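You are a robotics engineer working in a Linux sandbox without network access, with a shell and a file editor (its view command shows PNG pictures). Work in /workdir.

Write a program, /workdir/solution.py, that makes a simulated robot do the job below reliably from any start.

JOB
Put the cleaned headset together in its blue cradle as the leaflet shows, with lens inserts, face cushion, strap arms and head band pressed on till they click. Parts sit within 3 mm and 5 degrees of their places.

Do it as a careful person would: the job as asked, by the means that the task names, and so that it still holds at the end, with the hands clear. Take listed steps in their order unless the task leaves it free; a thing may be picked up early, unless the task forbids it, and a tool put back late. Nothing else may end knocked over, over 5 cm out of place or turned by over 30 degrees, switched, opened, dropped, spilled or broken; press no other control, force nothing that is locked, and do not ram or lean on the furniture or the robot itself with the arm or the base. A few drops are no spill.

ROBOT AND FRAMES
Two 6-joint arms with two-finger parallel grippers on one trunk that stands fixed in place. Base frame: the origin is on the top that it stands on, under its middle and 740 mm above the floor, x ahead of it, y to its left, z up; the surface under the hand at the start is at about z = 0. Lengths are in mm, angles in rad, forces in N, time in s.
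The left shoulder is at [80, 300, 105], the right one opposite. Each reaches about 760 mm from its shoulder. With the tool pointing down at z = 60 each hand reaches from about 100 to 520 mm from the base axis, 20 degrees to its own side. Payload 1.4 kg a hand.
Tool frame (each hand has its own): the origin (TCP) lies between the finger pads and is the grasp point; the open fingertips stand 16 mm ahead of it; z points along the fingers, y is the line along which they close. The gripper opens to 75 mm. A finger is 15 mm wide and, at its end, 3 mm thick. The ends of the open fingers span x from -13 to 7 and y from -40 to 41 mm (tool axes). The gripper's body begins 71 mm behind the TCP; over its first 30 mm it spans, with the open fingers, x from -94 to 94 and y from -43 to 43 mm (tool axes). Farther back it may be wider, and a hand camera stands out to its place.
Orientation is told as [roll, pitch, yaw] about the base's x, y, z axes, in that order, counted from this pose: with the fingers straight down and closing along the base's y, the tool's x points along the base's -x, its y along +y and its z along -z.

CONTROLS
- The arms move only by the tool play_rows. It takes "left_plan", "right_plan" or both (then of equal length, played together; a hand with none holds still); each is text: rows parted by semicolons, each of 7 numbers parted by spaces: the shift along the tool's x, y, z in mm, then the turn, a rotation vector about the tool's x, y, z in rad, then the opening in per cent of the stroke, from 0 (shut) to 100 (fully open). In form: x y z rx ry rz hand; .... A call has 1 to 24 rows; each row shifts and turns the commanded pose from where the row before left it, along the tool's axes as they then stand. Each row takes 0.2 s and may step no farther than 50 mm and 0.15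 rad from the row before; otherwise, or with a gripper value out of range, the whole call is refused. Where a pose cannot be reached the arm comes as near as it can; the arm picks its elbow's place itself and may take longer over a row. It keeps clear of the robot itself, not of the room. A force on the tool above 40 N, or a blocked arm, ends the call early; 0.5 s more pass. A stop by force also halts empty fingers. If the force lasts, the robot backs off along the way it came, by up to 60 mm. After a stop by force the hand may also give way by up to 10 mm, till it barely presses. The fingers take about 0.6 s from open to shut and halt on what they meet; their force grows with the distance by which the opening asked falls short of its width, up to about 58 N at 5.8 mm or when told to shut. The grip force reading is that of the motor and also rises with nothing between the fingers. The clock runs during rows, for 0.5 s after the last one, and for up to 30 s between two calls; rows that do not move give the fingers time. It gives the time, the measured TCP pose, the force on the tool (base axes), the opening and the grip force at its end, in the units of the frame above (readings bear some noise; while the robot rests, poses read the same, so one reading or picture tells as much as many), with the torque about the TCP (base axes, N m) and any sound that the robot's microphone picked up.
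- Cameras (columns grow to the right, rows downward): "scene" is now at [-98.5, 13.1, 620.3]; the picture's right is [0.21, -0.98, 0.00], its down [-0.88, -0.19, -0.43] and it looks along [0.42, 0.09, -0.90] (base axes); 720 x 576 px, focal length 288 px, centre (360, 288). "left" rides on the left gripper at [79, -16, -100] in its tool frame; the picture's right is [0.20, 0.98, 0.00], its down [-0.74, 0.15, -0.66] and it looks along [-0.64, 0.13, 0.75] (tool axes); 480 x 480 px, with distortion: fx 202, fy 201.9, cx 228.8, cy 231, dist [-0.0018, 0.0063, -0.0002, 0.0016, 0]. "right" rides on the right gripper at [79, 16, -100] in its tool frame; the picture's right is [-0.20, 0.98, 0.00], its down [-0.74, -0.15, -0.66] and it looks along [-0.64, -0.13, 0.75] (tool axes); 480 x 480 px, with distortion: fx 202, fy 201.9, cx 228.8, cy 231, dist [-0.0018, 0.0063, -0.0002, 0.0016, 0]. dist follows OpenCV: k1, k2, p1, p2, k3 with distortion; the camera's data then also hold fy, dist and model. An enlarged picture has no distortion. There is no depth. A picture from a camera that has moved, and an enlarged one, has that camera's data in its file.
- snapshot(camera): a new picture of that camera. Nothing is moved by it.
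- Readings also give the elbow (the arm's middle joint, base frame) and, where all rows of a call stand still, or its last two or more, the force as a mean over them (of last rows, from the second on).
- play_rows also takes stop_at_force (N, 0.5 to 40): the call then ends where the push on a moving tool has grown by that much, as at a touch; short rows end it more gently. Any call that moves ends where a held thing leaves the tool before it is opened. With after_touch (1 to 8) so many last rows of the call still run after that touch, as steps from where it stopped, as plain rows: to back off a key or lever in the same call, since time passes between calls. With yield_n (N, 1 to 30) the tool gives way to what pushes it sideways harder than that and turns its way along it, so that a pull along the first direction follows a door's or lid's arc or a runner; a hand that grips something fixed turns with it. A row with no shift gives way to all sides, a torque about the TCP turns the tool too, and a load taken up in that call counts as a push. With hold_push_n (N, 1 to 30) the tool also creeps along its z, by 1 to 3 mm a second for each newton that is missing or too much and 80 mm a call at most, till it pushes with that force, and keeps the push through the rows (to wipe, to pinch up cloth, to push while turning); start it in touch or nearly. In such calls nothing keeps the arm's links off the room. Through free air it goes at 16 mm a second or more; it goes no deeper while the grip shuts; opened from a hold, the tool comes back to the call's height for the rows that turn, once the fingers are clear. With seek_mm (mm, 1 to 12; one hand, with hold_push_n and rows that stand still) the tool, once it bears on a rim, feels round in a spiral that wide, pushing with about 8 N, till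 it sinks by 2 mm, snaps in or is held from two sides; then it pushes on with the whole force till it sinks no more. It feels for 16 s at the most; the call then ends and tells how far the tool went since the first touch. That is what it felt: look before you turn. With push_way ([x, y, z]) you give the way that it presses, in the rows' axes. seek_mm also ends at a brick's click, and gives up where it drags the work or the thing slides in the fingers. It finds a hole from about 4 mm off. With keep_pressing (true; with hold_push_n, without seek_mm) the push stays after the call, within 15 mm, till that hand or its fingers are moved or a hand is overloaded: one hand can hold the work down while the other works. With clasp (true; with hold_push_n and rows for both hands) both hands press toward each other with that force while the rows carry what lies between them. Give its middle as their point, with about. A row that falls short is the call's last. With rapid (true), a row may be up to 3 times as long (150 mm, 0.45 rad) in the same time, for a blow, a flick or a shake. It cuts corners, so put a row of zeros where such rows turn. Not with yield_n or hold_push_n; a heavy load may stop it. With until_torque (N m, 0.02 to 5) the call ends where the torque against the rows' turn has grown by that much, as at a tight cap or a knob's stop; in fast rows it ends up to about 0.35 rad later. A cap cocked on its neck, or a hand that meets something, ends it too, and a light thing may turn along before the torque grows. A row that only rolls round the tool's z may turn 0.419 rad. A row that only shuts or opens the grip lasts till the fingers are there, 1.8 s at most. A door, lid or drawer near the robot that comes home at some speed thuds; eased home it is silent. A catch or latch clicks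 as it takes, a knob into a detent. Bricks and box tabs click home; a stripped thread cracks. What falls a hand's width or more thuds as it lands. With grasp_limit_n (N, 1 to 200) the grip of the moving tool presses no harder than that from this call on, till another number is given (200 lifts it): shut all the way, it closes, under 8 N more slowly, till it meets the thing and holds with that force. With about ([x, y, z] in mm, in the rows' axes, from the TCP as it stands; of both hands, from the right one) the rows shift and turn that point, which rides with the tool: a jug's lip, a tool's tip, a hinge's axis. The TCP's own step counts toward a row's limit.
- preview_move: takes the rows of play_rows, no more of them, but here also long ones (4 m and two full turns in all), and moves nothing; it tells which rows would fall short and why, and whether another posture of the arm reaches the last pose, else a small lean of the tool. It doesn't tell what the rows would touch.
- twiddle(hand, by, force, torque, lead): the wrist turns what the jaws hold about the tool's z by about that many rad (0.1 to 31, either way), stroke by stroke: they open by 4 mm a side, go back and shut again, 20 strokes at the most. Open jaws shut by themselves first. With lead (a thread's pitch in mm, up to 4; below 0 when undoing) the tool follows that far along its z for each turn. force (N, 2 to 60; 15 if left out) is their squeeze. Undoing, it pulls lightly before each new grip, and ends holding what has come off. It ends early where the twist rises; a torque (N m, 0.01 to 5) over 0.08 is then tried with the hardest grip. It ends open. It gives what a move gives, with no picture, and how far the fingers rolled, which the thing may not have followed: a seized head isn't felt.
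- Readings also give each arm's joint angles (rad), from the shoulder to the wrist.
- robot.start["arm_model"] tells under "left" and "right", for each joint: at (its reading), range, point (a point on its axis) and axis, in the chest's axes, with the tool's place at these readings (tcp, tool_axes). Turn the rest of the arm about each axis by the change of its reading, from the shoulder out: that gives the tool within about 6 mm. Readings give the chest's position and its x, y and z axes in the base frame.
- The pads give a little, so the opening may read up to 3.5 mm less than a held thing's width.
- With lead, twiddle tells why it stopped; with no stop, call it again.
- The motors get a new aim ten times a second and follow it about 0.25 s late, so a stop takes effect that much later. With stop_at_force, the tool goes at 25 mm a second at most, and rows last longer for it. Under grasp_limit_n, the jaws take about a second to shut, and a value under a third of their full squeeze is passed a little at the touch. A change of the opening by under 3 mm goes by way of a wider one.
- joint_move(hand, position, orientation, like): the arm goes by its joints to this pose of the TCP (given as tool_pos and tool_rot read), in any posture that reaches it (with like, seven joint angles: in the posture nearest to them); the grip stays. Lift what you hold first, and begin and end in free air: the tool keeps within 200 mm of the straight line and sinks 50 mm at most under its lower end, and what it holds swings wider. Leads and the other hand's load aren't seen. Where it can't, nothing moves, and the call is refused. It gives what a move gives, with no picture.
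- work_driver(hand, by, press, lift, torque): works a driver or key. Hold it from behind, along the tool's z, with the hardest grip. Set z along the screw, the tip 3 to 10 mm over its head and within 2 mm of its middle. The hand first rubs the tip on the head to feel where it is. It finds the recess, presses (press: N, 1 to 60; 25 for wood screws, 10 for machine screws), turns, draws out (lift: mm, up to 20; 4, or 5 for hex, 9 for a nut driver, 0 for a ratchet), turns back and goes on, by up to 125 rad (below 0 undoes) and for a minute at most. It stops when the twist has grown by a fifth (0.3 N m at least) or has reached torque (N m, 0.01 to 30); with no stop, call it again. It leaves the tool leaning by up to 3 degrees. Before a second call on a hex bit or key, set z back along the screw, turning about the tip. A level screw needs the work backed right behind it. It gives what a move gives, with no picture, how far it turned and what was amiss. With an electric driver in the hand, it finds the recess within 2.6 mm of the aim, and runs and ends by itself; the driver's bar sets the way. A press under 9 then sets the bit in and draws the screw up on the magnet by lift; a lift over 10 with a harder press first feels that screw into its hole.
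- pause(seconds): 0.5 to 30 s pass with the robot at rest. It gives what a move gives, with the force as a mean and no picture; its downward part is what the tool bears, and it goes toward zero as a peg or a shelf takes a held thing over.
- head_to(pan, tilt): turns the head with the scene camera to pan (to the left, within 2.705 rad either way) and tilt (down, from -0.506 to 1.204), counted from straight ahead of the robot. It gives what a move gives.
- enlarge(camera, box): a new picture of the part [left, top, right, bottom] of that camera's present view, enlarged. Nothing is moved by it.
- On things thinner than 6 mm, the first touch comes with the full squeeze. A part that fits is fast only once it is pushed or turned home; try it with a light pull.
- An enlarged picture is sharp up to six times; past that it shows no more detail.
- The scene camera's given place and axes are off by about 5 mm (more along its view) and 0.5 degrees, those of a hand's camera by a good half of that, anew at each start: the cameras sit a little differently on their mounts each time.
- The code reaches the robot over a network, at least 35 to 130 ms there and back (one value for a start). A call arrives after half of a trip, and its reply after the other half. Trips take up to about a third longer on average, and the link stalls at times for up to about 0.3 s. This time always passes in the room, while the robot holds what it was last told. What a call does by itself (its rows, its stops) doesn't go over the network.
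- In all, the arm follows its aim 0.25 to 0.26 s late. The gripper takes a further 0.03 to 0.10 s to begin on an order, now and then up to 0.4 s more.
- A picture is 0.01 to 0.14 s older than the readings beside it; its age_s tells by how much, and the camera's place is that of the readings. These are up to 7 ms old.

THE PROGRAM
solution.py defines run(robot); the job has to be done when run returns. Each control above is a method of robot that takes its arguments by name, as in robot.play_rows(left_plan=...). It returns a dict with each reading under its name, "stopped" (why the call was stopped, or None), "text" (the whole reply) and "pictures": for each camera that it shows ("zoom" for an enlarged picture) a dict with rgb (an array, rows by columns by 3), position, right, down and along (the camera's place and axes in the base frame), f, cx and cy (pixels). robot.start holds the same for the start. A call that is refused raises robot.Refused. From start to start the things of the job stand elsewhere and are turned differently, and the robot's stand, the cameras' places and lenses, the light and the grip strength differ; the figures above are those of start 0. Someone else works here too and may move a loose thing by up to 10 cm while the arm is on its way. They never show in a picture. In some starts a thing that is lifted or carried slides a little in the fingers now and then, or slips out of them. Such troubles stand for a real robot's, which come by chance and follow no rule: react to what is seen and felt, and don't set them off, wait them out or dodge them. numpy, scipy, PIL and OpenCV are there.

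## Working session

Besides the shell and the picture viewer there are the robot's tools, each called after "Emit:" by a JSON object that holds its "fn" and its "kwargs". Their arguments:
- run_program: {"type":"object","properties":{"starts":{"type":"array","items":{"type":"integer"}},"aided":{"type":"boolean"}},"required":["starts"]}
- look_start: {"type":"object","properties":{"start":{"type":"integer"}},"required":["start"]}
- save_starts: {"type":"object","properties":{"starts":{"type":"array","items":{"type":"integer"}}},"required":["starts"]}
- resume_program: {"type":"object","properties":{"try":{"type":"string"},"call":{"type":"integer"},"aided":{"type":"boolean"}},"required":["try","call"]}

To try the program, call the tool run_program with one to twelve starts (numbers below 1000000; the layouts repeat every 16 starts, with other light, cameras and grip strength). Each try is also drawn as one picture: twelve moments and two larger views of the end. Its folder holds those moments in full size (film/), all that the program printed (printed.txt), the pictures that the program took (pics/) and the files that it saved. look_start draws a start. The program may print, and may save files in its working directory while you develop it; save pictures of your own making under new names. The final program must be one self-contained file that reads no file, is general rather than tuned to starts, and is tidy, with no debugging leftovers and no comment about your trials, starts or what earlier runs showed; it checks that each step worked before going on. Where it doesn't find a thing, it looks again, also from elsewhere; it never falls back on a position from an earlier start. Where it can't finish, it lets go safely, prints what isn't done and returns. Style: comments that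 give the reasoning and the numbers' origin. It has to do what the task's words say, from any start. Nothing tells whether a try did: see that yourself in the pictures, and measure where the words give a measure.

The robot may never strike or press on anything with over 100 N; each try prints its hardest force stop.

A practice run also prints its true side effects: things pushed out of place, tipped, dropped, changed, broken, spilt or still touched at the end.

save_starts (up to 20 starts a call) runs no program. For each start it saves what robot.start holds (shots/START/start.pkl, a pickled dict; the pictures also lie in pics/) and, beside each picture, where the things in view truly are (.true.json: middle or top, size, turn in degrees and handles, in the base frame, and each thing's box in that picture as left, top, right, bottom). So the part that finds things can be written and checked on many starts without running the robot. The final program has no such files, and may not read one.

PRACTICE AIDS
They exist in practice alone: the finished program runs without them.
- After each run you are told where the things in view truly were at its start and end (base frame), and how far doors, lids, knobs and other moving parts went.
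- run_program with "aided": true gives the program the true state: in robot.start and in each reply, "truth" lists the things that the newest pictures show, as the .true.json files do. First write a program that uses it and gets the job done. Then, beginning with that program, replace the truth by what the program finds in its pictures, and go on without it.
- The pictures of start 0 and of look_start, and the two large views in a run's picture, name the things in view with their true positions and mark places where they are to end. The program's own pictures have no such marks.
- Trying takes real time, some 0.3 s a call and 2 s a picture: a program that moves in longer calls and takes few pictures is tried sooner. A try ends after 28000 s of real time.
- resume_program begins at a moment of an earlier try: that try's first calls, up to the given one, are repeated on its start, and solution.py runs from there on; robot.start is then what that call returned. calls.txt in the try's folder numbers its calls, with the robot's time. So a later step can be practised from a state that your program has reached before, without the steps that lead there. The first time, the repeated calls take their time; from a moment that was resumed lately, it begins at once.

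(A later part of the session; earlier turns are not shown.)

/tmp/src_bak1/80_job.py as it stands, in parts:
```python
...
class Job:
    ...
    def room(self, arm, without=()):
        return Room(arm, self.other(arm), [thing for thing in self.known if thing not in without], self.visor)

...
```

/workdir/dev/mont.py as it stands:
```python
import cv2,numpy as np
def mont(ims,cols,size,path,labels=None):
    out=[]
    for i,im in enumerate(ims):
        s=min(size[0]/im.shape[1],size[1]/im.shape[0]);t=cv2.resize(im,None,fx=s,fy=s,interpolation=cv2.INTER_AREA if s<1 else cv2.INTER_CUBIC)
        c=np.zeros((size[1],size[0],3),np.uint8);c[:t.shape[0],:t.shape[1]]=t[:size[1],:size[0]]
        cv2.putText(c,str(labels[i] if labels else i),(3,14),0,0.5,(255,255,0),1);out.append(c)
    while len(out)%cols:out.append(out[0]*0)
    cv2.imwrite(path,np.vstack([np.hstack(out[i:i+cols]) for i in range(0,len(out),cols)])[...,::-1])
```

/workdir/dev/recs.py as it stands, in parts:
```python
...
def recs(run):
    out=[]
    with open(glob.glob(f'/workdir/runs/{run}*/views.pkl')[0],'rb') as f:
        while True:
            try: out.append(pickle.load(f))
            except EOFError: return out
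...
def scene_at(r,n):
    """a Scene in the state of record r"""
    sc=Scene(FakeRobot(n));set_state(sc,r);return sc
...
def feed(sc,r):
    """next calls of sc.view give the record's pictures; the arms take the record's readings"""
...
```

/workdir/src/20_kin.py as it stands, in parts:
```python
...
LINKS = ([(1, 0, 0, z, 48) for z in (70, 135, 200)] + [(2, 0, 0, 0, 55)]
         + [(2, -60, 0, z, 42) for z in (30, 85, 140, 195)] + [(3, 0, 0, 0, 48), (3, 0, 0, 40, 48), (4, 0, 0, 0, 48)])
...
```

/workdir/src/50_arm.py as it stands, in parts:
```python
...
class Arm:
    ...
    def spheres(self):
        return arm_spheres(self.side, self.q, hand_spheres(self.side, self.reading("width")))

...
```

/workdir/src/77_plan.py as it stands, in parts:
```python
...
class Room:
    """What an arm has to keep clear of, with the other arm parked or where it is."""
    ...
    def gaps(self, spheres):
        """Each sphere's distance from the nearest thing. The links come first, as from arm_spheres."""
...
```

```bash
cd /workdir && cat src/80_job.py; cat dev/hooks.py
```

```text
# ---------------------------------------------------------------------------
# The job
# ---------------------------------------------------------------------------


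class Job:
    def __init__(self, robot):
        self.robot, self.scene = robot, Scene(robot)
        self.planner = Planner(self.scene)

    # ----- moving through free air

    def travel(self, arm, goal):
        arm.recall(goal)
        arm.follow(Room(self.scene, arm, arm.held).route(arm.q, goal))

    def swing(self, arm, first_joint):
        goal = np.r_[first_joint, FOLDED]
        if np.abs(arm.q - goal).max() < 0.1:
            return
        if self.scene.known:
            self.travel(arm, goal)
        else:
            arm.follow(np.linspace(arm.q, goal, 12)[1:])

    def park(self):
        for arm in self.scene.arms:
            self.swing(arm, PARKED[0])

    def approach(self, arm, tool, target):
        """Come down to a tool pose, given as a function, looking at the target on the way.

        Before the first look the hand may be 20 mm from where it is read, so that is taken 25 mm clear of everything.
        """
        room, q = Room(self.scene, arm, arm.held), inverse(arm.side, tool())
        lift = max(np.arange(0.06, 0.45, 0.03),
                   key=lambda by: min(room.gaps(arm_spheres(arm.side, lifted(q, by), arm.load())).min(), 25) - 10 * by)
        self.travel(arm, lifted(q, lift))
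        arm.way_out = arm.tool.local
        for doubt, end in ((7, lift / 2), (2, 0)) if lift > 0.13 else ((7, 0),):
            if target:
                self.scene.sight(arm, target, doubt)
            arm.follow(np.linspace(arm.q, lifted(inverse(arm.side, tool()), end), 6)[1:])

    def withdraw(self, arm):
        way_out, arm.way_out = arm.way_out, None
        if way_out is not None:
            arm.line(way_out, 6)

    # ----- finding

    def get_ready(self):
        """Fold the arms out of the head's sight, find everything, and let each hand take its bearings on the cradle."""
        for arm in self.scene.arms:
            up = lifted(arm.q, 0.3)
            arm.follow(np.vstack([np.linspace(arm.q, up, 5)[1:], np.linspace(up, np.r_[up[0], FOLDED], 10)[1:]]))
            self.scene.calibrate(arm)
        self.park()
        self.find([self.scene.cradle], [None])
        self.find(self.scene.parts, [None], False)
        for arm in self.scene.arms:
            x, y, _ = self.scene.cradle.world[:3, 3] - arm_base(arm.side)
            self.swing(arm, np.clip(-SIDES[arm.side] * np.arctan2(y, x) - 0.3, -0.8, 0.7))
            with contextlib.suppress(Setback):
                self.scene.sight(arm, self.scene.cradle, 10)
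            self.park()

    def find(self, wanted, eyes, insist=True):
        """Look for the wanted things, and while one is missing again with the arms swung elsewhere."""
        scene = self.scene
        for first_joint in (None, 0.7, -1.1, 0.2, -0.7):
            if all(thing in scene.known for thing in wanted):
                break
            for arm in scene.arms if first_joint is not None else []:
                with contextlib.suppress(Setback):
                    self.swing(arm, first_joint)
            for eye in eyes:
                if any(thing not in scene.known for thing in wanted):
                    scene.look_round(eye)
        self.park()
        lacking = [thing.name for thing in wanted if thing not in scene.known]
        if lacking and insist:
            raise Setback("not found: " + ", ".join(lacking))

    # ----- taking up

    def pick(self, arm, part, grasp):
        """Grip the part; tells the tool's pose there."""
        scene = self.scene
        turn = Room(scene, arm, part).best_turn(part, Place(part.world, None, LIFT - 8), grasp)[1]
        part.local = part.local @ turn

        def tool(back):
            return part.world @ grasp.tool @ pose(-back * Z)

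        arm.opening = grasp.opening
        self.approach(arm, lambda: tool(25), part)
        arm.way_out = tool(25)
        for back in (5, 0):
            scene.sight(arm, part, 2)
            arm.line(tool(back), 6)
        arm.trim(tool(0), [PAD], 1.0, 3)
        arm.grip(0)
        # The pads give by up to 3.5 mm; on a strap they may have caught the collar, which is 6 mm thicker.
        if not max(grasp.width - 4.5, 2) < arm.reading("width") < grasp.width + 7:
            arm.grip(grasp.opening)
            scene.forget(part)
            raise Setback(f"the fingers missed the {part.name}")
        part.ride(arm.tool)
        arm.held, arm.way_out, arm.clicks = part, raised(arm.tool.local, LIFT), 0
        return arm.tool.local

    # ----- putting down

    def put(self, arm, grasp, place):
        """Bring the held part to a place and let it go there."""
        scene, part = self.scene, arm.held
        strain, turn = Room(scene, arm, part).best_turn(part, place, Grasp(inv(part.local), grasp.width), 0.02)
        if strain == np.inf:
            raise Setback(f"the {part.name} cannot be put there as it lies in the fingers")
        goal = Place(place.local @ turn, place.parent, place.entry)
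        try:
            if place in part.seats:
                self.fit_on(arm, goal, 0)
                self.press(arm, goal)
            elif place.parent:
                self.fit_on(arm, goal, 5)  # short of the catch
            else:
                self.set_down(arm, self.tool_over(arm, goal, 0), 12)
        except Setback:
            if not arm.clicks:
                raise
        part.parent, part.local = None, goal.world
        if place in part.seats:
            part.seat = place
            part.ride(scene.visor)
        self.let_go(arm)

    def let_go(self, arm):
        arm.held, arm.way_out = None, None
        with contextlib.suppress(Setback):
            arm.send([arm.q])  # take the push off before the fingers open
        arm.way_out = arm.tool.local @ BACK_OFF
        arm.grip(min(arm.reading("width") + 15, STROKE))
        self.withdraw(arm)

    def tool_over(self, arm, goal, height):
        return raised(goal.world, height) @ inv(arm.held.local)

    def miss(self, arm, goal):
        """How far the held part's mates are from their places: sideways, and the highest one's height."""
        off = apply(arm.held.world, arm.held.mates) - apply(goal.world, arm.held.mates)
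        return norm(off[:, :2]).max(), off[:, 2].max()

    def lower(self, arm, tool, depth):
        """Go down the upright through a tool pose till something stops the hand, at most to this depth under it.

        A step is 6 mm, so what is met is pressed with about 6 N.
        """
        height = (arm.tool.local - tool)[2, 3]
        while height > 1 - depth and not arm.clicks:
            arm.line(raised(tool, max(height - 6, -depth - 1)), 3, False)
            before, height = height, (arm.tool.local - tool)[2, 3]
            if height > before - 1.5:
                return

    def set_down(self, arm, tool, clearance):
        self.approach(arm, lambda: raised(tool, clearance), None)
        self.lower(arm, tool, 25)

    def fit_on(self, arm, goal, height):
        """Line the part up just over its guides, then lower it on them to a height."""
        scene, part, target = self.scene, arm.held, goal.lineage()[-1]
        self.approach(arm, lambda: self.tool_over(arm, goal, goal.entry + 7), target)
        scene.sight(arm, target, 2)
        arm.way_out = self.tool_over(arm, goal, goal.entry + 8)
        for _ in range(4):
            arm.trim(self.tool_over(arm, goal, goal.entry + 3), apply(part.local, part.mates), 0.7)
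            scene.sight(arm, target, 1, True)
            if self.miss(arm, goal)[0] < 1:  # the guides' chamfers take up about 2 mm
                break
        self.lower(arm, self.tool_over(arm, goal, height), 0)
        if not arm.clicks:
            scene.sight(arm, target, 1.5, True)
            aside, above = self.miss(arm, goal)
            if above > goal.entry - 3.5 or aside > 5:  # on top of a guide, or beside it
                raise Setback(f"the {part.name} did not slip on")

    def press(self, arm, goal):
        """Press ever harder till it clicks or, if it has no catch, lies flat."""
        part, aim = arm.held, arm.aim
        for force in (4, 8, 12, 16, 20, 24, 28, None):
            if arm.clicks or not part.clicks and self.miss(arm, goal)[1] < 1.5:
                return
            arm.send([aim + arm.lean(-force * Z, apply(part.world, part.mates).mean(0)) if force else arm.q])
        raise Setback(f"the {part.name} did not go home")

    # ----- the whole

    def recover(self, setback):
        """Find out whether the hands still hold what they did, and take them out of tight places."""
        print(setback)
        for arm in self.scene.arms:
            with contextlib.suppress(Setback):
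                if arm.held:
                    arm.send([], rest=4)
                    if arm.reading("width") < 2:
                        self.scene.forget(arm.held)
                        arm.held = None
                self.withdraw(arm)

    def deliver(self, arm, grasp, place, origin):
        """Put the held part in its place; failing that, where it can be gripped anew; failing that, back."""
        part = arm.held
        for attempt in range(8):
            try:
                self.withdraw(arm)
                if attempt < 6:
                    self.scene.feel(arm)
                    if attempt >= 4:
                        place = self.planner.stopover(part, arm, Grasp(inv(part.local), grasp.width))
                    return self.put(arm, grasp, place)
                self.set_down(arm, origin, LIFT)
                break
            except Setback as setback:
                self.recover(setback)
                if not arm.held:
                    return
        self.scene.forget(part)
        self.let_go(arm)

    def install(self, like):
        """Fit one of these like parts, or bring it a stage nearer."""
        scene = self.scene
        self.park()
        scene.review()
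        self.find(like, [None] + scene.arms)
        part, arm, grasp, place = self.planner.plan(like)
        self.planner.tries[arm, grasp] += 1
        self.deliver(arm, grasp, place, self.pick(arm, part, grasp))

    def work(self):
        self.get_ready()
        for name in dict.fromkeys(part.name for part in self.scene.parts):
            for attempt in itertools.count():
                like = [part for part in self.scene.parts if part.name == name and not part.seat]
                if not like:
                    break
                if attempt == 10:
                    raise Setback(f"the {name} will not go on, and the later parts must wait for it")
                try:
                    self.install(like)
                except Setback as setback:
                    self.recover(setback)


def run(robot):
    job = Job(robot)
    for step in (job.work, job.park):
        try:
            step()
        except Setback as setback:
            job.recover(setback)
    undone = [part.name for part in job.scene.parts if not part.seat]
    print("Not fitted: " + ", ".join(undone) if undone else "The headset is together.")


# ===== development hooks
import pickle, time, os, builtins
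np.set_printoptions(precision=1,suppress=True,linewidth=200)
DBG=dict(n=0,job=None,t0=time.time())
def overlay(view,things,k=1):
    im=cv2.resize((255*(view.rgb/255.)**0.7).astype(np.uint8),None,fx=k,fy=k,interpolation=cv2.INTER_CUBIC)
    for th in things:
        p,n=view.outline(th)
        if not len(p): continue
        px=view.pixels(apply(th.world,p));off,_=view.edges_across(px,n,3)
        for u,r in zip(px,np.abs(off).min(1)):
            cv2.circle(im,tuple(int(v*16) for v in u*k-0.5),10,(0,255,0) if r<1.2 else (255,0,0),-1,cv2.LINE_AA,4)
    return im
def tw(T): t=twist(T);return np.r_[t[:3],np.degrees(t[3:])]
def frames_of(sc):
    d=dict(head=sc.head,cradle=sc.cradle,visor=sc.visor,leaflet=sc.leaflet,rack=sc.rack)
    for i,p in enumerate(sc.parts): d[f'p{i}']=p
    for a in sc.arms: d[a.side]=a.tool;d[a.side+'cam']=a.camera;d[a.side+'grip']=a.gripper
    return d
def record(tag,pairs):
    sc=DBG['job'].scene;F=frames_of(sc);N={id(f):k for k,f in F.items()};views=list(dict.fromkeys(v for v,t in pairs));ids=[]
    for v in views:
        DBG['n']+=1;ids.append(DBG['n'])
        cv2.imwrite(f"o{DBG['n']:03d}.jpg",overlay(v,[t for u,t in pairs if u is v])[...,::-1],[1,85])
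    with open('views.pkl','ab') as f: pickle.dump(dict(n=ids[0],tag=tag,local={k:f.local for k,f in F.items()},parent={k:N.get(id(f.parent)) for k,f in F.items()},headgiven=sc.head.parent.local,known=[N[id(t)] for t in sc.known],
        arms={a.side:dict(motors=inverse(a.side,a.read_pose()),cmd=inverse(a.side,a.command),width=a.reading('width'),bias=a.bias) for a in sc.arms},
        views=[dict(png=cv2.imencode('.jpg',v.rgb,[1,97])[1],f=v.f,cx=v.centre[0],cy=v.centre[1],cam=N[id(v.camera)],spheres=v.spheres,things=[N.get(id(t)) for t in v.things],fitted=[N.get(id(t)) for u,t in pairs if u is v]) for v in views]),f)
    return ids
def clock(): return max(a.reply['clock'] for a in DBG['job'].scene.arms)
_init=Job.__init__
def init(self,robot): _init(self,robot);DBG['job']=self
Job.__init__=init
_fine=Fit.fine
def fine(self,pairs):
    _fine(self,pairs);DBG['fits'].append((self,pairs));return self
Fit.fine=fine;DBG['fits']=[]
def shares(fit,pairs):
    views=list(dict.fromkeys(v for v,t in pairs));things=list(dict.fromkeys(t for v,t in pairs))
    return ' '.join(t.name.split()[-1][:3]+'/'.join('%d'%(100*fit.share([t],v)) for v in views if (v,t) in fit.found) for t in things)
def wrap(cls,name,report):
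    old=getattr(cls,name)
    def new(self,*a,**k):
        n0=len(DBG['fits']);pre=report(self,a,None,None,None);res='FAIL'
        try:
            res=old(self,*a,**k);return res
        finally:
            report(self,a,DBG['fits'][n0:],pre,res)
            if name!='feel' or len(a)<2: del DBG['fits'][n0:]
    setattr(cls,name,new)
def r_sight(sc,a,fits,pre,res):
    arm=a[0]
    if fits is None: return arm.tool.local,arm.held.local if arm.held else None
    if not fits: return
    fit,pairs=fits[-1]
    if len(a)>2 and arm.held and len(a)<4:
        fit=Fit({Frame(np.eye(4)):spread(1,1)});pairs=list(dict.fromkeys(p for f,ps in fits for p in ps));_fine(fit,pairs)
    print('  sight' if len(a)>2 else '  feel',record('sight',pairs),'FAIL' if res=='FAIL' else '',len(fits),shares(fit,pairs),'|',tw(inv(pre[0])@arm.tool.local),tw(pose(-PAD)@arm.held.local@inv(pre[1])@pose(PAD)) if arm.held else '')
def r_feel(sc,a,fits,pre,res):
    if len(a)<2 or fits is None: return r_sight(sc,a,fits,pre,res)
def r_confirm(sc,a,fits,pre,res):
    if fits is None: return
    eye,thing,guesses,doubt=a
    if not fits: print('  confirm',thing.name,'hidden',guesses[0][:2,3]);return
    if res<=GOOD: keep=thing.local;thing.local=guesses[0]
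    print('  confirm',record('confirm',fits[-1][1]),eye.side if eye else 'head',thing.name,[int(100*f.share([t for v,t in p])) for f,p in fits],tw(thing.world)[[0,1,2,5]],'from guess %.0f'%norm(thing.world[:2,3]-guesses[0][:2,3]))
    if res<=GOOD: thing.local=keep
def r_plain(sc,a,fits,pre,res):
    if fits: print('  fit',record('plain',fits[-1][1]),shares(*fits[-1]),tw(inv(fits[-1][0].before[0])@fits[-1][0].frames[0].local))
wrap(Scene,'sight',r_sight);wrap(Scene,'feel',r_feel);wrap(Scene,'confirm',r_confirm);wrap(Scene,'calibrate',r_plain);wrap(Scene,'find_leaflet',r_plain)
def r_look(sc,a,fits,pre,res):
    if fits is None: print(' look_round',a[0].side if a[0] else 'head','for',[t.name for t in sc.missing()])
wrap(Scene,'look_round',r_look)
def r_plan(pl,a,fits,pre,res):
    if fits is not None and res!='FAIL':
        part,arm,grasp,place=res
        print('==',part.name,tw(part.world)[[0,1,5]],arm.side,'w',grasp.width,'lean %.0f'%np.degrees(np.arccos(-(part.world@grasp.tool)[2,2])),'seat' if place in part.seats else 'STOP',tw(place.world)[[0,1,2,5]],'t',clock(),'real %.0f'%(time.time()-DBG['t0']))
wrap(Planner,'plan',r_plan)
def r_pick(job,a,fits,pre,res):
    if fits is not None and a[0].held: print(' held',a[0].reading('width'),'off plan',tw(pose(-PAD)@a[1].local@a[2].tool@pose(PAD)))
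wrap(Job,'pick',r_pick)
def r_step(tag):
    def rep(job,a,fits,pre,res):
        if fits is not None and a[0].held: print(' '+tag,'FAIL' if res=='FAIL' else '','off',tw(inv(a[1].world)@a[0].held.world),'F',a[0].reading('force'),'clicks',a[0].clicks,'t',clock())
    return rep
for nm in ('fit_on','press'): wrap(Job,nm,r_step(nm))
_miss=Job.miss
def miss(self,arm,goal): r=_miss(self,arm,goal);print('   miss %.1f %.1f'%r,'F',arm.reading('force'));return r
Job.miss=miss
_take=Arm.take_in
def take_in(self,r):
    _take(self,r)
    for k,v in r.items():
        if not k.startswith(('left','right','chest','head pan','stopped in','stops so')) and k not in('clock','text','truth','pictures') and v: print('  >>',r['clock'],k,v)
    for l in r['text'].split('\n'):
        if l.split(':')[0] not in r: print('  >>text',l)
Arm.take_in=take_in
_lower=Job.lower
def lower(self,arm,tool,depth):
    _lower(self,arm,tool,depth);print('   lowered to',(arm.tool.local-tool)[:3,3],'clicks',arm.clicks)
Job.lower=lower
_listen=Arm.listen
def listen(self,r):
    if 'zoom' in r.get('pictures',{}) and self.side=='left':
        if not DBG.get('keys'): DBG['keys']=1;print('zoom keys',list(r))
        if r.get('heard'): print('  >>zoom heard',r['heard'])
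    _listen(self,r)
Arm.listen=listen
_run=run
def run(robot):
    import io,sys
    out=sys.stdout;log=open('log.txt','w',buffering=1);sys.stdout=log
    try: _run(robot)
    finally:
        sys.stdout=out;log.close()
        L=open('log.txt').read().split('\n')
        print('\n'.join(l[:110] for l in L if l and not l.startswith((' ','==','zoom'))),'| t',clock(),'real %.0f'%(time.time()-DBG['t0']))
_trim=Arm.trim
def trim(self,T,points,within,tries=6):
    r=_trim(self,T,points,within,tries)
    if not r: print('   trim left',(apply(self.tool.local,points)-apply(T,points)).ravel(),'leeway %.2f'%leeway(self.q-self.bias))
    return r
Arm.trim=trim
_recover=Job.recover
def recover(self,setback):
    DBG['nf']=DBG.get('nf',0)+('not found' in str(setback))
    if DBG['nf']==1 and 'not found' in str(setback): raise setback
    _recover(self,setback)
Job.recover=recover
```

```bash
cd /workdir && cat dev/recs.py dev/lib.py dev/slides.py dev/m.py dev/ed.py dev/plan2.py dev/off_find.py; ls runs | tail -30
```

```text
exec(open('/workdir/dev/lib.py').read())
def recs(run):
    out=[]
    with open(glob.glob(f'/workdir/runs/{run}*/views.pkl')[0],'rb') as f:
        while True:
            try: out.append(pickle.load(f))
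            except EOFError: return out
def rebuild(r):
    """frames, things and views of a record"""
    F=dict(head=Frame(np.eye(4),Frame(r['headgiven'])),cradle=Thing('cradle',cradle_shape()),visor=Thing('visor',visor_shape()),leaflet=Thing('leaflet',leaflet_shape()),rack=Thing('rack',rack_shape()))
    for i,p in enumerate(make_parts(F["visor"])):F[f'p{i}']=p
    for s in SIDES: F[s]=Frame(np.eye(4));F[s+'cam']=Frame(np.eye(4));F[s+'grip']=Thing('gripper',gripper_shape(r['arms'][s]['width']))
    for k,f in F.items():
        f.local=r['local'][k]
        if k!='head': f.parent=F.get(r['parent'][k])
    V=[]
    for v in r['views']:
        w=View(dict(rgb=cv2.imdecode(v['png'],1),f=v['f'],cx=v['cx'],cy=v['cy']),F[v['cam']],[F[t] for t in v['things']],v['spheres']);w.fitted=[F[t] for t in v['fitted']];V.append(w)
    return F,V

class FakeRobot:
    def __init__(s,n): s.start=start(n)
def scene_at(r,n):
    """a Scene in the state of record r"""
    sc=Scene(FakeRobot(n));set_state(sc,r);return sc
def names(sc):
    d=dict(head=sc.head,cradle=sc.cradle,visor=sc.visor,leaflet=sc.leaflet,rack=sc.rack)
    for i,p in enumerate(sc.parts): d[f'p{i}']=p
    for a in sc.arms: d[a.side]=a.tool;d[a.side+'cam']=a.camera;d[a.side+'grip']=a.gripper
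    return d
def set_state(sc,r):
    F=names(sc);sc.head.parent.local=r['headgiven']
    for k,f in F.items():
        f.local=r['local'][k]
        if k!='head': f.parent=F.get(r['parent'][k])
    sc.known=[F[k] for k in r['known']]
    for a in sc.arms:
        a.held=next((p for p in sc.parts if p.parent is a.tool),None);a.bias=r['arms'][a.side]['bias']
def feed(sc,r):
    """next calls of sc.view give the record's pictures; the arms take the record's readings"""
    F=names(sc);vs=list(r['views'])
    for a in sc.arms:
        d=r['arms'][a.side];T=forward(a.side,d['motors']);rep=dict(a.reply)
        rep[a.side+'_tool_pos']=T[:3,3];rep[a.side+'_tool_rot']=Rotation.from_matrix((T@inv(DOWN))[:3,:3]).as_euler('xyz');rep[a.side+'_width']=d['width'];a.take_in(rep)
    def view(eye,things=(),margin=0):
        v=vs.pop(0);w=View(dict(rgb=cv2.imdecode(v['png'],1),f=v['f'],cx=v['cx'],cy=v['cy']),F[v['cam']],sc.known+([eye.gripper] if eye else []),v['spheres']);sc.last.append(w);return w
    sc.view=view;sc.last=[]
def tw(T): t=twist(T);return np.r_[t[:3],np.degrees(t[3:])]
def sh(sc,things):
    out=[]
    for v in sc.last:
        f=Fit({Frame(np.eye(4)):spread(1,1)}).fine([(v,t) for t in things]);out.append(' '.join('%s%d'%(t.name.split()[-1][:3],100*f.share([t])) for t in things))
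    return ' / '.join(out)
import glob,pickle,json,sys,time
for _f in sorted(glob.glob('/workdir/src/*.py')): exec(compile(open(_f).read(),_f,'exec'))
sys.path.insert(0,'/workdir/dev')
from mont import mont
np.set_printoptions(precision=2,suppress=True,linewidth=200)
def start(n): return pickle.load(open(f'/workdir/shots/{n}/start.pkl','rb'))
def truth(n):
    out={}
    for f in glob.glob(f'/workdir/shots/{n}/pics/*.true.json'):
        for t in json.load(open(f))['things']: out[t['name'],tuple(t['centre'])]=t
    return list(out.values())
def TP(t): return pose([*t['centre'][:2],t['foot_top_z'][0] if t['name']=='strap arm' else 0],np.radians(t['yaw'])*Z)
def overlay(view,things,k=1.5):
    im=cv2.resize((255*(view.rgb/255.)**0.7).astype(np.uint8),None,fx=k,fy=k,interpolation=cv2.INTER_CUBIC)
    for th in things:
        p,n=view.outline(th)
        if not len(p): continue
        px=view.pixels(apply(th.world,p));off,_=view.edges_across(px,n,3)
        for u,r in zip(px,np.abs(off).min(1)):
            cv2.circle(im,tuple(int(v*16) for v in u*k-0.5),14,(0,255,0) if r<1.2 else (255,0,0),-1,cv2.LINE_AA,4)
    return im
import sys,glob,re,numpy as np
for f in sorted(sum([glob.glob(f'/workdir/runs/{a}*/log.txt') for a in sys.argv[1:]],[])):
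    part='';out=[]
    for l in open(f):
        if l.startswith('=='): part=re.sub(r'\[.*?\]','',l[3:]).split(' seat')[0].split(' STOP')[0].replace('  ',' ')
        if l.startswith(('  sight','  feel')):
            v=re.findall(r'\[([^\]]*)\]',l.split('|')[1])
            if len(v)==2:
                t=np.array(v[1].split(),float)
                if np.linalg.norm(t[:3])>2.2 or np.linalg.norm(t[3:])>2.5: out.append(f'{part} {l.split()[0]}{l.split()[1]} {t}')
        if 'left the tool' in l and l.startswith('  >>'): out.append(part+' LOST')
    print(f.split('/')[-2],*out,sep='\n     ')
import sys,glob,cv2
sys.path.insert(0,'/workdir/dev')
from mont import mont
run=glob.glob(f'/workdir/runs/{sys.argv[1]}*')[0];ids=[]
for a in sys.argv[2].split(','):
    p=a.split('-');ids+=list(range(int(p[0]),int(p[-1])+1))
cols=int(sys.argv[3]) if len(sys.argv)>3 else 4;sz=int(sys.argv[4]) if len(sys.argv)>4 else 400
mont([cv2.imread(f'{run}/o{i:03d}.jpg')[...,::-1] for i in ids],cols,(sz,sz),'/workdir/pics/v.png',ids)
def sub(p,a,b):
    p='/workdir/'+p;s=open(p).read();assert s.count(a)==1,(p,a,s.count(a));open(p,'w').write(s.replace(a,b))
def between(p,a,b,new):
    p='/workdir/'+p;s=open(p).read();i=s.index(a);j=s.index(b,i) if b else len(s);open(p,'w').write(s[:i]+new+s[j:])
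exec(open('/workdir/dev/off_find.py').read())
for n in map(int,sys.argv[1:]):
    sc=true_scene(n);pl=Planner(sc);out=[];t0=time.time()
    v=sc.view(None);sc.bare|=laid_flat(v,colours(v)['wood'],0)>0.5
    for _ in range(12):
        todo=[p for p in sc.parts if p.seat is None]
        if not todo:break
        try: part,arm,g,place=pl.plan([p for p in todo if p.name==todo[0].name])
        except Setback as e: out.append('FAIL '+todo[0].name);todo[0].seat=pl.free_seats(todo[0])[0];todo[0].local=todo[0].seat.world;continue
        r=Room(sc,arm,part,True);c=r.best_turn(part,Place(part.world,None,20),g)[0];d=r.best_turn(part,place,g)[0]
        out.append(f"{part.name.split()[0][:4]} {arm.side[0]} w{g.width:.0f} l{np.degrees(np.arccos(-g.tool[2,2])):.0f} {c:.1f}+{d:.1f}"+('*' if g.cost>2.9 else '')+('' if place in part.seats else f' STOP{twist(place.world)[[0,1,2]].round()}'))
        part.local=place.world
        if place in part.seats: part.seat=place;part.ride(sc.visor)
    print(n,' | '.join(out),f'{time.time()-t0:.0f}s',flush=True)
exec(open('/workdir/dev/lib.py').read())
class Fake:
    def __init__(s,n): s.start=start(n)
    def enlarge(s,camera,box):
        p=dict(s.start['pictures'][camera]);H,W=p['rgb'].shape[:2];k=W/(box[2]-box[0])
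        p['rgb']=cv2.warpAffine(p['rgb'],np.array([[k,0,(0.5-box[0])*k-0.5],[0,k,(0.5-box[1])*k-0.5]]),(W,H),flags=cv2.INTER_CUBIC)
        p['f']*=k;p['cx']=(p['cx']-box[0])*k;p['cy']=(p['cy']-box[1])*k
        return dict(pictures=dict(zoom=p))
def true_scene(n):
    sc=Scene(Fake(n));T=truth(n);by=lambda nm:[t for t in T if t['name']==nm]
    sc.cradle.local=TP(by('headset visor')[0]) if by('headset visor') else pose([365,-130,0],-np.pi/4*Z)
    sc.leaflet.local=TP(by('leaflet')[0])@pose([0,-96,0]) if by('leaflet') else sc.cradle.local@pose(190*Y);used={}
    for p in sc.parts:
        l=by(p.name);k=used.get(p.name,0);used[p.name]=k+1;p.local=TP(l[min(k,len(l)-1)])
        if k>=len(l): p.local=pose([400,500,0])
    st=sc.parts[4:6];sc.rack.local=st[0].local.copy();sc.rack.local[:3,3]=(st[0].local[:3,3]+st[1].local[:3,3])/2*[1,1,0]
    sc.known=[sc.cradle,sc.visor,sc.leaflet,sc.rack]+sc.parts
    return sc
005_start11
005_start4
006_start1
007_start1
008_start1
009_start1
010_start10
011_start11
011_start4
012_start10
013_start10
014_start10
015_start16
015_start17
015_start18
015_start19
015_start20
015_start21
016_start22
016_start23
016_start24
016_start25
016_start26
016_start27
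016_start28
016_start29
016_start30
016_start31
016_start32
016_start33
```

```bash
cd /workdir && for r in runs/015_* runs/016_*; do echo "--- $r"; awk '/^== head band/{p=1} p' $r/log.txt | grep -E '^==|held|fit_on|press|miss|trim|^[a-zT]' | cut -c1-130 | head -12; done
```

```text
--- runs/015_start16
== head band [ 451.7 -265.9  -32.2] right w 33.5 lean 52 seat [306.1 163.8 121.4 -89.4] t 523.6 real 458
 held 33.1 off plan [ 1.5 -0.   0.7 -0.1  0.3 -0.3]
  >> 544.6 stopped stopped in row 14 (right hand): the held thing left the tool; the commanded pose is now the measured one
 fit_on FAIL off [-344.  -154.5   25.1   -1.5  -12.7 -101.8] F [3.4, 1.6, 2.8] clicks 0 t 544.6
right arm: stopped in row 14 (right hand): the held thing left the tool; the commanded pose is now the measured one
not found: head band
not found: head band
not found: head band
not found: head band
not found: head band
not found: head band
not found: head band
--- runs/015_start17
== head band [ 362.4 -355.1  -16.6] right w 33.5 lean 36 seat [308.9  46.1 121.6 -90.3] t 460.6 real 395
 held 33.3 off plan [-0.6  0.  -0.4 -0.  -0.2  0.2]
   trim left [ 0.6 -0.3  0.6  0.6 -0.3 -0.7] leeway 0.25
   miss 1.2 25.5 F [0.2, 1.1, -1.2]
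   miss 1.0 25.3 F [-3.5, -3.0, -7.0]
   trim left [ 0.3  0.7  1.4 -0.2  0.7 -0.2] leeway 0.25
   miss 0.6 26.1 F [-1.5, -0.5, -3.0]
   miss 0.2 0.8 F [6.1, 7.2, 6.5]
 fit_on  off [ 0.1  0.1  0.5  0.3 -0.2  0.1] F [6.1, 7.2, 6.5] clicks 0 t 517.8
 press  off [-0.5 -0.1 -1.3  0.2  0.   0.1] F [2.9, 4.1, 6.1] clicks 1 t 521.1
The headset is together.
--- runs/015_start18
== head band [ 83.9 147.2  34.6] left w 61.8 lean 28 seat [300.9 150.4 121.6 -89.8] t 452.1 real 381
 held 63.1 off plan [ 2.2  0.8  1.3 -0.4  0.9 -0.2]
   trim left [-0.6 -0.6  0.4 -1.2 -0.6 -1.4] leeway 0.19
   miss 0.6 24.4 F [0.7, -0.5, 1.6]
 fit_on  off [ 0.2 -0.6 -0.1 -0.1 -0.  -0. ] F [3.7, -2.6, 7.0] clicks 1 t 510.8
 press  off [ 0.2 -0.6 -0.1 -0.1 -0.  -0. ] F [3.7, -2.6, 7.0] clicks 1 t 510.8
The headset is together.
--- runs/015_start19
== head band [ 251.1 -351.3 -162.6] right w 33.5 lean 28 seat [300.2 -49.7 121.7 -90.1] t 463.9 real 398
 held 33.1 off plan [-0.3  0.5  0.1  0.5 -0.2  0.3]
   trim left [ 0.3 -0.   2.3  0.1 -0.  -0.7] leeway 0.04
   miss 1.0 26.3 F [-6.3, -3.7, -6.7]
   trim left [-0.5  0.1  0.9  0.1  0.1 -1.9] leeway 0.04
   miss 0.9 25.8 F [-0.1, 0.2, 1.0]
 fit_on  off [-0.  -0.2 -0.8  0.1  0.1  0.1] F [5.6, 4.3, 8.0] clicks 1 t 514.7
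 press  off [-0.  -0.2 -0.8  0.1  0.1  0.1] F [5.6, 4.3, 8.0] clicks 1 t 514.7
The headset is together.
--- runs/015_start20
== head band [ 395.2 -265.8   -6.7] right w 33.5 lean 44 seat [310.1  98.  121.6 -90.2] t 418.7 real 368
 held 33.3 off plan [ 0.3 -0.1 -1.1  0.4 -0.  -0.1]
   trim left [ 0.1  0.2 -1.4 -0.1  0.2 -3.6] leeway 0.45
   miss 2.0 22.9 F [-6.0, -5.9, -6.8]
   trim left [-0.2  0.5 -1.4  0.6  0.4 -1.8] leeway 0.50
   miss 0.7 22.1 F [0.4, 0.4, -4.0]
   miss 0.4 2.1 F [7.3, 7.1, 5.9]
 fit_on  off [-0.3  0.1  1.5  0.   0.4 -0.1] F [7.3, 7.1, 5.9] clicks 0 t 468.5
 press  off [-2.1  0.1 -1.6 -0.1  0.7 -0.2] F [2.5, 4.0, 7.4] clicks 1 t 472.8
The headset is together.
--- runs/015_start21
== head band [ 421.2   15.9 -107. ] left w 61.8 lean 36 seat [302.7 257.5 121.7 -89.7] t 529.8 real 446
 held 62.7 off plan [ 2.4  0.3  0.6 -0.1  0.5 -0.1]
   trim left [0.5 0.4 0.7 0.7 0.5 1. ] leeway 0.35
   miss 0.8 25.1 F [0.3, -0.2, -3.7]
   miss 0.5 2.1 F [3.4, 0.2, 4.7]
 fit_on  off [-0.3  0.1  1.8 -0.1 -0.2  0.2] F [3.4, 0.2, 4.7] clicks 0 t 580.9
 press  off [-0.4 -0.4  0.2 -0.2 -0.2  0.1] F [3.5, -0.2, 6.3] clicks 1 t 584.2
The headset is together.
--- runs/016_start22
== head band [ 371.5 -204.8   -7.5] right w 33.5 lean 44 seat [313.9 107.4 121.5 -89.6] t 392.4 real 453
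 held 33.3 off plan [-0.   0.1 -0.2  0.1 -0.2 -0.1]
   miss 0.9 25.6 F [-0.4, -1.2, 0.5]
   miss 0.5 0.7 F [6.2, 6.2, 6.9]
 fit_on  off [ 0.5 -0.1  0.5  0.3  0.1 -0. ] F [6.2, 6.2, 6.9] clicks 0 t 434.2
 press  off [-1.  -0.2 -1.4  0.2  0.5 -0.1] F [4.9, 6.1, 7.5] clicks 1 t 437.3
The headset is together.
--- runs/016_start23
== head band [ 331.7 -386.8    3.2] right w 61.8 lean 28 seat [ 329.4 -173.7  121.6  -44.9] t 488.2 real 581
 held 62.9 off plan [ 1.5 -1.3  1.3  0.2  0.5  0.4]
   miss 0.9 24.9 F [-0.9, -0.3, -1.9]
 fit_on  off [-0.9 -0.5  0.4  0.2 -0.1 -0.1] F [4.1, 1.8, 7.3] clicks 1 t 532.6
 press  off [-0.9 -0.5  0.4  0.2 -0.1 -0.1] F [4.1, 1.8, 7.3] clicks 1 t 532.6
The headset is together.
--- runs/016_start24
== head band [ 240.3 -360.   -11.2] right w 33.5 lean 0 STOP [ 250. -385.    0.  120.] t 378.8 real 441
 held 33.3 off plan [-0.   0.6 -0.1  0.   0.  -0. ]
== head band [ 250.7 -383.5  -59.9] right w 33.5 lean 44 seat [310.  102.7 121.6 -89.8] t 413.6 real 471
 held 33.0 off plan [-0.2 -0.2  0.1 -0.  -0.  -0. ]
   trim left [ 0.2  0.6  1.  -0.2  0.6 -1. ] leeway 0.47
   miss 2.9 25.6 F [-1.6, -2.0, 0.4]
   trim left [-0.  -0.8 -1.2  0.3 -0.8 -2.5] leeway 0.54
   miss 0.8 20.4 F [5.7, 7.0, 3.6]
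   miss 0.8 2.2 F [6.6, 7.6, 5.4]
 fit_on  off [-0.4  0.5  0.9  0.3  0.8 -0.1] F [6.6, 7.6, 5.4] clicks 0 t 469.4
 press  off [-0.8  0.6 -1.5  0.3  0.8 -0.2] F [3.9, 4.8, 5.4] clicks 1 t 473.0
The headset is together.
--- runs/016_start25
== head band [ 203.2 -152.9 -114.8] left w 61.8 lean 28 seat [316.4 255.5 121.5 -90.1] t 744.9 real 733
   trim left [-0.4 -0.2 14.8] leeway 0.44
the fingers missed the head band
not found: head band
--- runs/016_start26
== head band [ 365.5 -346.2  -27.1] right w 33.5 lean 36 seat [308.3  54.1 121.5 -90.2] t 410.0 real 474
 held 33.2 off plan [ 0.6 -0.1  0.9  0.1 -0.  -0. ]
   miss 1.1 24.8 F [0.0, -1.1, 0.8]
   trim left [-1.5 -0.7 -0.6 -0.8 -0.7 -3.4] leeway 0.19
   miss 1.1 23.4 F [-4.3, -4.0, -7.2]
   trim left [ 0.1  0.8  1.  -0.6  0.8 -0.8] leeway 0.19
   miss 0.8 25.3 F [-3.2, -2.6, -6.2]
   miss 0.6 1.5 F [6.5, 5.9, 7.2]
 fit_on  off [ 0.5  0.2  1.2 -0.1  0.2  0. ] F [6.5, 5.9, 7.2] clicks 0 t 466.5
 press  off [-0.5  0.3 -0.9 -0.2  0.3  0.1] F [5.2, 4.3, 7.4] clicks 1 t 469.8
The headset is together.
--- runs/016_start27
== head band [ 396.9 -336.2  -15.3] right w 33.5 lean 44 seat [313.6  47.9 121.6 -90.4] t 406.9 real 472
 held 33.3 off plan [ 0.6  0.3 -0.7 -0.1  0.  -0.2]
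   trim left [-0.9  0.3  1.9  0.4  0.3  1.1] leeway 0.44
   miss 0.5 27.1 F [-1.9, -1.3, -0.8]
   miss 0.7 0.3 F [5.7, 5.4, 6.6]
 fit_on  off [ 0.6 -0.3  0.2  0.1 -0.  -0.1] F [5.7, 5.4, 6.6] clicks 0 t 449.4
 press  off [-0.3  0.3 -1.2  0.  -0.  -0.1] F [6.3, 5.4, 10.0] clicks 1 t 452.8
The headset is together.
--- runs/016_start28
== head band [ 146.9 -177.2  -98.9] left w 33.5 lean 52 seat [306.4 -47.9 121.5 -89.8] t 741.5 real 850
 held 33.2 off plan [ 0.9 -0.6  0.5  0.1 -0.1 -0.1]
   trim left [ 0.2  0.4  1.  -1.   0.4 -1.2] leeway 0.72
   miss 2.7 19.1 F [-2.1, 1.8, -2.1]
   miss 1.5 23.8 F [3.7, -4.1, 1.9]
   miss 0.2 24.0 F [1.8, -2.8, 0.7]
   miss 0.8 0.3 F [6.9, -5.3, 5.8]
 fit_on  off [ 0.3  0.6  0.2 -0.2  0.1  0. ] F [6.9, -5.3, 5.8] clicks 0 t 801.5
 press  off [-0.1 -0.7 -1.8 -0.2  0.2  0.1] F [6.4, -4.4, 8.1] clicks 1 t 804.6
The headset is together.
--- runs/016_start29
--- runs/016_start30
== head band [ 425.2 -374.6 -131.9] right w 33.5 lean 36 seat [311.3  55.2 121.6 -90. ] t 538.0 real 612
 held 33.1 off plan [-0.2  0.4 -0.6 -0.1 -0.1  0.1]
   miss 0.7 26.8 F [-0.8, -0.9, -1.1]
 fit_on  off [ 0.4  0.1  2.1 -0.2 -0.2 -0. ] F [6.7, 6.7, 7.0] clicks 1 t 577.6
 press  off [ 0.4  0.1  2.1 -0.2 -0.2 -0. ] F [6.7, 6.7, 7.0] clicks 1 t 577.6
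The headset is together.
--- runs/016_start31
== head band [ 307.7 -381.3    0.9] right w 33.5 lean 44 seat [317.1  54.6 121.5 -89.7] t 458.4 real 532
 held 33.3 off plan [-0.3  0.4 -0.1  0.3 -0.1 -0.9]
   trim left [-0.2  0.1  0.4 -0.   0.  -2.6] leeway 0.47
   miss 0.9 24.2 F [-0.7, -0.2, -3.0]
 fit_on  off [ 0.8 -0.9  0.3 -0.   0.1 -0. ] F [5.9, 4.3, 6.9] clicks 1 t 503.8
 press  off [ 0.8 -0.9  0.3 -0.   0.1 -0. ] F [5.9, 4.3, 6.9] clicks 1 t 503.8
The headset is together.
--- runs/016_start32
== head band [ 443.3 -281.1  -32.9] right w 33.5 lean 44 seat [303.3 150.2 121.6 -89.9] t 542.8 real 609
 held 33.1 off plan [ 0.2  0.4  0.4 -0.3  0.1 -0.7]
   trim left [ 0.1  2.5  1.9 -0.2  2.4  0.6] leeway -0.00
 fit_on FAIL off [ 2.9 -0.  25.7 -0.4  0.3  0.1] F [-0.4, -0.2, 0.7] clicks 0 t 582.7
the head band cannot be made out in the fingers
the head band cannot be put there as it lies in the fingers
the head band cannot be put there as it lies in the fingers
the head band cannot be put there as it lies in the fingers
== head band [198.8   2.7 119.9] right w 33.5 lean 52 seat [303.3 150.2 121.6 -89.9] t 620.0 real 675
 held 33.1 off plan [-0.3 -0.1 -0.2 -0.4 -0.4 -0.5]
  >> 642.6 stopped stopped in row 7 (right hand): the held thing left the tool; the commanded pose is now the measured one
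right arm: stopped in row 7 (right hand): the held thing left the tool; the commanded pose is now the measured one
--- runs/016_start33
== head band [ 363.1 -348.5  -16.5] right w 33.5 lean 36 seat [309.   53.  121.7 -90.1] t 419.5 real 496
 held 33.1 off plan [ 0.1 -0.5  0.3 -0.1 -0.3  0.2]
   trim left [-1.1 -1.7  0.4 -0.8 -1.7 -2.6] leeway 0.28
   miss 2.1 24.4 F [6.3, 7.5, 5.3]
   trim left [-0.2  0.2  1.3 -0.9  0.2 -1. ] leeway 0.29
   miss 0.3 26.5 F [2.1, 1.0, 0.0]
   miss 0.4 1.2 F [5.5, 7.3, 6.5]
 fit_on  off [ 0.4  0.1  1.1 -0.2  0.1  0.1] F [5.5, 7.3, 6.5] clicks 0 t 473.4
 press  off [-0.6  0.5 -0.6 -0.1  0.2  0.2] F [5.7, 6.9, 8.2] clicks 1 t 476.4
The headset is together.
```

```bash
cd /workdir && tail -22 runs/016_start25/log.txt | cut -c1-190 | head -16; ls runs/016_start25 | grep -v '^o' | head; ls runs/016_start25/film; tail -30 runs/016_start25/calls.txt | cut -c1-160 | head -5; python dev/slides.py 015 016 | cut -c1-150
```

```text
  confirm [186] head head band [2] [ 140.  -28.    0. -176.] from guess 0
  confirm [187] head head band [9] [ 184.  -116.     0.    69.4] from guess 0
  confirm [188] head head band [5] [ 248.  -336.     0.   -19.7] from guess 0
 look_round left for ['head band']
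  confirm [189] left head band [20] [580.  504.    0.   24.3] from guess 0
  confirm [190] left head band [9] [488.  460.    0.   27.8] from guess 0
  confirm [191] left head band [13] [ 636.   528.     0.  -155.1] from guess 0
  confirm [192] left head band [38] [436.  120.    0.  -23.2] from guess 0
 look_round right for ['head band']
  confirm [193] right head band [9] [ 220.  -356.     0.   159.7] from guess 0
  confirm [194] right head band [22] [ 580.    80.     0.  -141.2] from guess 0
  confirm [195] right head band [29] [ 624.   108.     0.  -141.2] from guess 0
 look_round head for ['head band']
  confirm [196] head head band [1] [ 208.  -344.     0.   149.3] from guess 0
  confirm [197] head head band [7] [ 112.   -88.     0.  -134.3] from guess 0
  confirm [198] head head band [31] [ 588.   512.     0.  -151.7] from guess 0
calls.txt
film
film.png
log.txt
pics
printed.txt
solution.py
views.pkl
00_0s.png
01_26s.png
02_70s.png
03_95s.png
04_130s.png
05_215s.png
06_266s.png
07_375s.png
08_466s.png
09_576s.png
10_798s.png
11_869s.png
515 835.5 s play_rows
516 837.7 s play_rows
517 843.2 s play_rows
518 845.0 s play_rows
519 845.1 s enlarge
015_start16
     head band right w 33.5 lean 52 LOST
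015_start17
     head band right w 33.5 lean 36 sight[116] [ 4.5  0.1  5.6  0.2  0.1 -0.2]
015_start18
     face cushion right w 12.6 lean 30 sight[74] [ 1.5 -0.2  2.1  0.7 -0.5 -0.2]
015_start19
     lens insert right w 46 lean 15 feel[27] [ 2.1 -0.1  1.7  0.   1.3  0.1]
     lens insert right w 46 lean 15 sight[30, [ 1.2  0.3 -2.6  0.3  0.1  0. ]
     spacer frame left w 7.7 lean 15 feel[65] [ 0.3  0.6  0.5 -2.6  0.2  0.2]
015_start20
     head band right w 33.5 lean 44 sight[109, [-0.5 -0.5  2.2 -0.3  0.5 -0.1]
015_start21
     head band left w 61.8 lean 36 feel[136] [-2.2  0.   1.4 -0.  -0.4  0. ]
016_start22
016_start23
016_start24
     head band right w 33.5 lean 44 sight[110, [-1.  -0.3  3.2 -0.4  1.1 -0.2]
016_start25
     lens insert left w 46 lean 15 feel[79] [-0.3  5.2  1.3 -0.7  0.1  0.2]
016_start26
     lens insert left w 46 lean 0 feel[39] [ 0.8  1.9 -2.5 -0.7 -0.2  0.1]
     strap arm left w 22 lean 36 feel[81] [-2.6 -0.   0.3 -0.2  1.3  0.1]
016_start27
016_start28
     face cushion right w 12.6 lean 0 sight[114] [-0.1 -0.2  2.2  0.6  0.4 -0.5]
     strap arm right w 6 lean 36 sight[161] [ 1.7  0.1  1.5  0.4 -1.8 -0.8]
     head band left w 33.5 lean 52 sight[186, [ 3.7  0.5  4.1  0.4 -0.5  0.4]
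016_start29
     face cushion right w 12.6 lean 0 feel[96] [-0.8  0.6  0.4 -0.9  0.2  4.5]
016_start30
016_start31
     lens insert left w 46 lean 15 feel[34] [ 0.4 -2.8  0.  -0.4  0.2  0. ]
016_start32
     head band right w 33.5 lean 44 sight[140] [ 3.7  0.1  2.8  0.9 -0.5  0.4]
     head band right w 33.5 lean 52 LOST
     head band right w 33.5 lean 44 sight[157] [ 2.5  0.   1.7  0.1 -0.   0.3]
016_start33
```

```bash
cd /workdir && grep -n -A12 '^== head band' runs/016_start25/log.txt | cut -c1-190; python dev/m.py 016_start25 $(grep -A6 '^== head band' runs/016_start25/log.txt | grep -o 'sight \[[0-9]*' | grep -o '[0-9]*' | paste -sd,) 4 400
```

```text
250:== head band [ 203.2 -152.9 -114.8] left w 61.8 lean 28 seat [316.4 255.5 121.5 -90.1] t 744.9 real 733
251-  sight [157]  1 ban92 | [ 8.4 -0.3  0.8 -0.6  0.2  0.6] 
252-  sight [158]  1 ban93 | [ 0.6 -0.7  0.4  0.1 -0.  -0.1] 
253-  sight [159]  1 ban93 | [ 0.7  0.4  0.9  0.  -0.4 -0. ] 
254-  sight [160]  1 ban93 | [-0.5  0.2  0.2 -0.1 -0.1  0.1] 
255-   trim left [-0.4 -0.2 14.8] leeway 0.44
256-the fingers missed the head band
257- look_round head for ['head band']
258-  confirm [161] head head band [4] [ 236. -360.    0.    0.] from guess 0
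259-  confirm [162] head head band [8] [ 112.   -88.     0.  -134.3] from guess 0
260-  confirm [163] head head band [5] [ 296.  -332.     0.    48.6] from guess 0
261-  confirm [164] head head band [0] [ 184. -324.    0.  -51.] from guess 0
262- look_round left for ['head band']
```

View /workdir/pics/v.png

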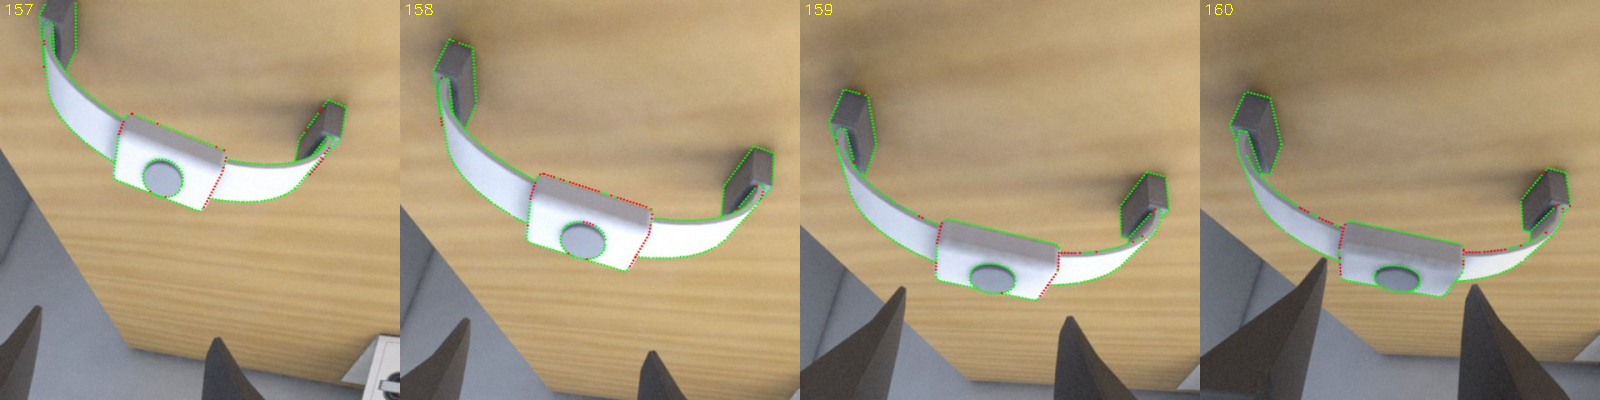

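```bash
cd /workdir && cat > /tmp/a.py <<'E'
exec(open('/workdir/dev/recs.py').read())
np.set_printoptions(precision=3)
R=recs('016_start25')
for r in R:
    if 150<=r['n']<=161:
        a=r['arms']['left'];print(r['n'],'q',a['motors'],'lag',a['cmd']-a['motors'],'tool',r['local']['left'][:3,3].round())
r=[r for r in R if r['n']==160][0]
print({k:r['local'][k][:3,3].round() for k in ('rack','cradle','leaflet')}, r['arms']['right']['motors'])
sc=scene_at(r,9);feed(sc,r)
a=sc.arms[0];room=Room(sc,a,sc.parts[6]);s=a.spheres();g=room.gaps(s)
for k in np.argsort(g)[:6]: print(k,s[k].round(),g[k].round())
print(s[:len(LINKS)].round())
E
python /tmp/a.py; grep -n . runs/016_start25/calls.txt | awk '$2>744 && $2<790' | cut -c1-60 | paste -sd' ' | fold -w 200
```

```text
150 q [ 0.525 -0.159  1.641  1.257  1.755  0.52 ] lag [ 0.035  0.025 -0.005  0.016  0.054  0.043] tool [306. 173. 212.]
151 q [ 0.531 -0.046  1.637  1.261  1.756  0.52 ] lag [ 0.03   0.031 -0.001  0.014  0.051  0.042] tool [315. 167. 183.]
152 q [ 0.517 -0.026  1.638  1.26   1.738  0.515] lag [ 0.019  0.015 -0.002  0.007  0.02   0.018] tool [316. 166. 177.]
154 q [ 0.528 -0.068  1.71   1.201  1.749  0.522] lag [ 0.029 -0.     0.02  -0.03   0.054  0.037] tool [314. 167. 170.]
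156 q [-0.23  -0.419  1.884  1.321  1.598  0.024] lag [ 0.033 -0.036  0.031  0.016  0.027  0.032] tool [250. 352. 193.]
157 q [1.396 0.365 1.092 1.162 1.993 0.907] lag [-0.     0.064 -0.026 -0.029  0.028  0.019] tool [ 174. -130.  213.]
158 q [1.376 0.473 1.068 1.165 1.973 0.897] lag [-0.013  0.07  -0.038  0.015 -0.003 -0.011] tool [ 181. -141.  173.]
159 q [1.371 0.581 1.053 1.169 1.974 0.888] lag [-0.017  0.066 -0.032  0.015 -0.004 -0.01 ] tool [ 186. -146.  129.]
160 q [1.349 0.608 1.103 1.108 1.96  0.868] lag [-0.018  0.066 -0.006 -0.019 -0.005 -0.012] tool [ 195. -148.  105.]
161 q [-0.247 -0.429  1.883  1.321  1.585  0.005] lag [ 0.038 -0.036  0.028  0.022  0.035  0.039] tool [248. 354. 195.]
{'rack': array([269.,  66.,  -0.]), 'cradle': array([317., 255.,  -0.]), 'leaflet': array([523., 276.,  -0.])} [-0.174 -0.509  1.929  1.274  1.633  0.012]
5 [118.  48. 370.  42.] 20.0
6 [130.  -5. 361.  42.] 23.0
4 [106. 100. 380.  42.] 39.0
81 [  74. -108.  160.   22.] 44.0
7 [142. -58. 351.  42.] 47.0
63 [ 211. -210.  196.   13.] 48.0
[[  73.  243.  164.   48.]
 [  81.  208.  218.   48.]
 [  89.  174.  272.   48.]
 [  97.  139.  326.   55.]
 [ 106.  100.  380.   42.]
 [ 118.   48.  370.   42.]
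 [ 130.   -5.  361.   42.]
 [ 142.  -58.  351.   42.]
 [ 153. -106.  342.   48.]
 [ 156. -118.  305.   48.]
 [ 159. -129.  272.   48.]]
455:455 744.9 s play_rows 456:456 745.0 s enlarge 457:457 754.2 s play_rows 458:458 758.6 s play_rows 459:459 758.7 s enlarge 460:460 761.0 s play_rows 461:461 761.1 s enlarge 462:462 763.4 s play_row
s 463:463 763.5 s enlarge 464:464 766.1 s play_rows 465:465 766.2 s enlarge 466:466 768.1 s play_rows 467:467 769.3 s play_rows 468:468 770.5 s play_rows 469:469 771.8 s play_rows 470:470 774.1 s play
_rows 471:471 776.4 s play_rows 472:472 778.0 s play_rows 473:473 783.4 s play_rows 474:474 788.2 s play_rows 475:475 788.4 s enlarge 476:476 788.8 s enlarge 477:477 789.1 s enlarge 478:478 789.5 s en
large 479:479 789.9 s enlarge
```

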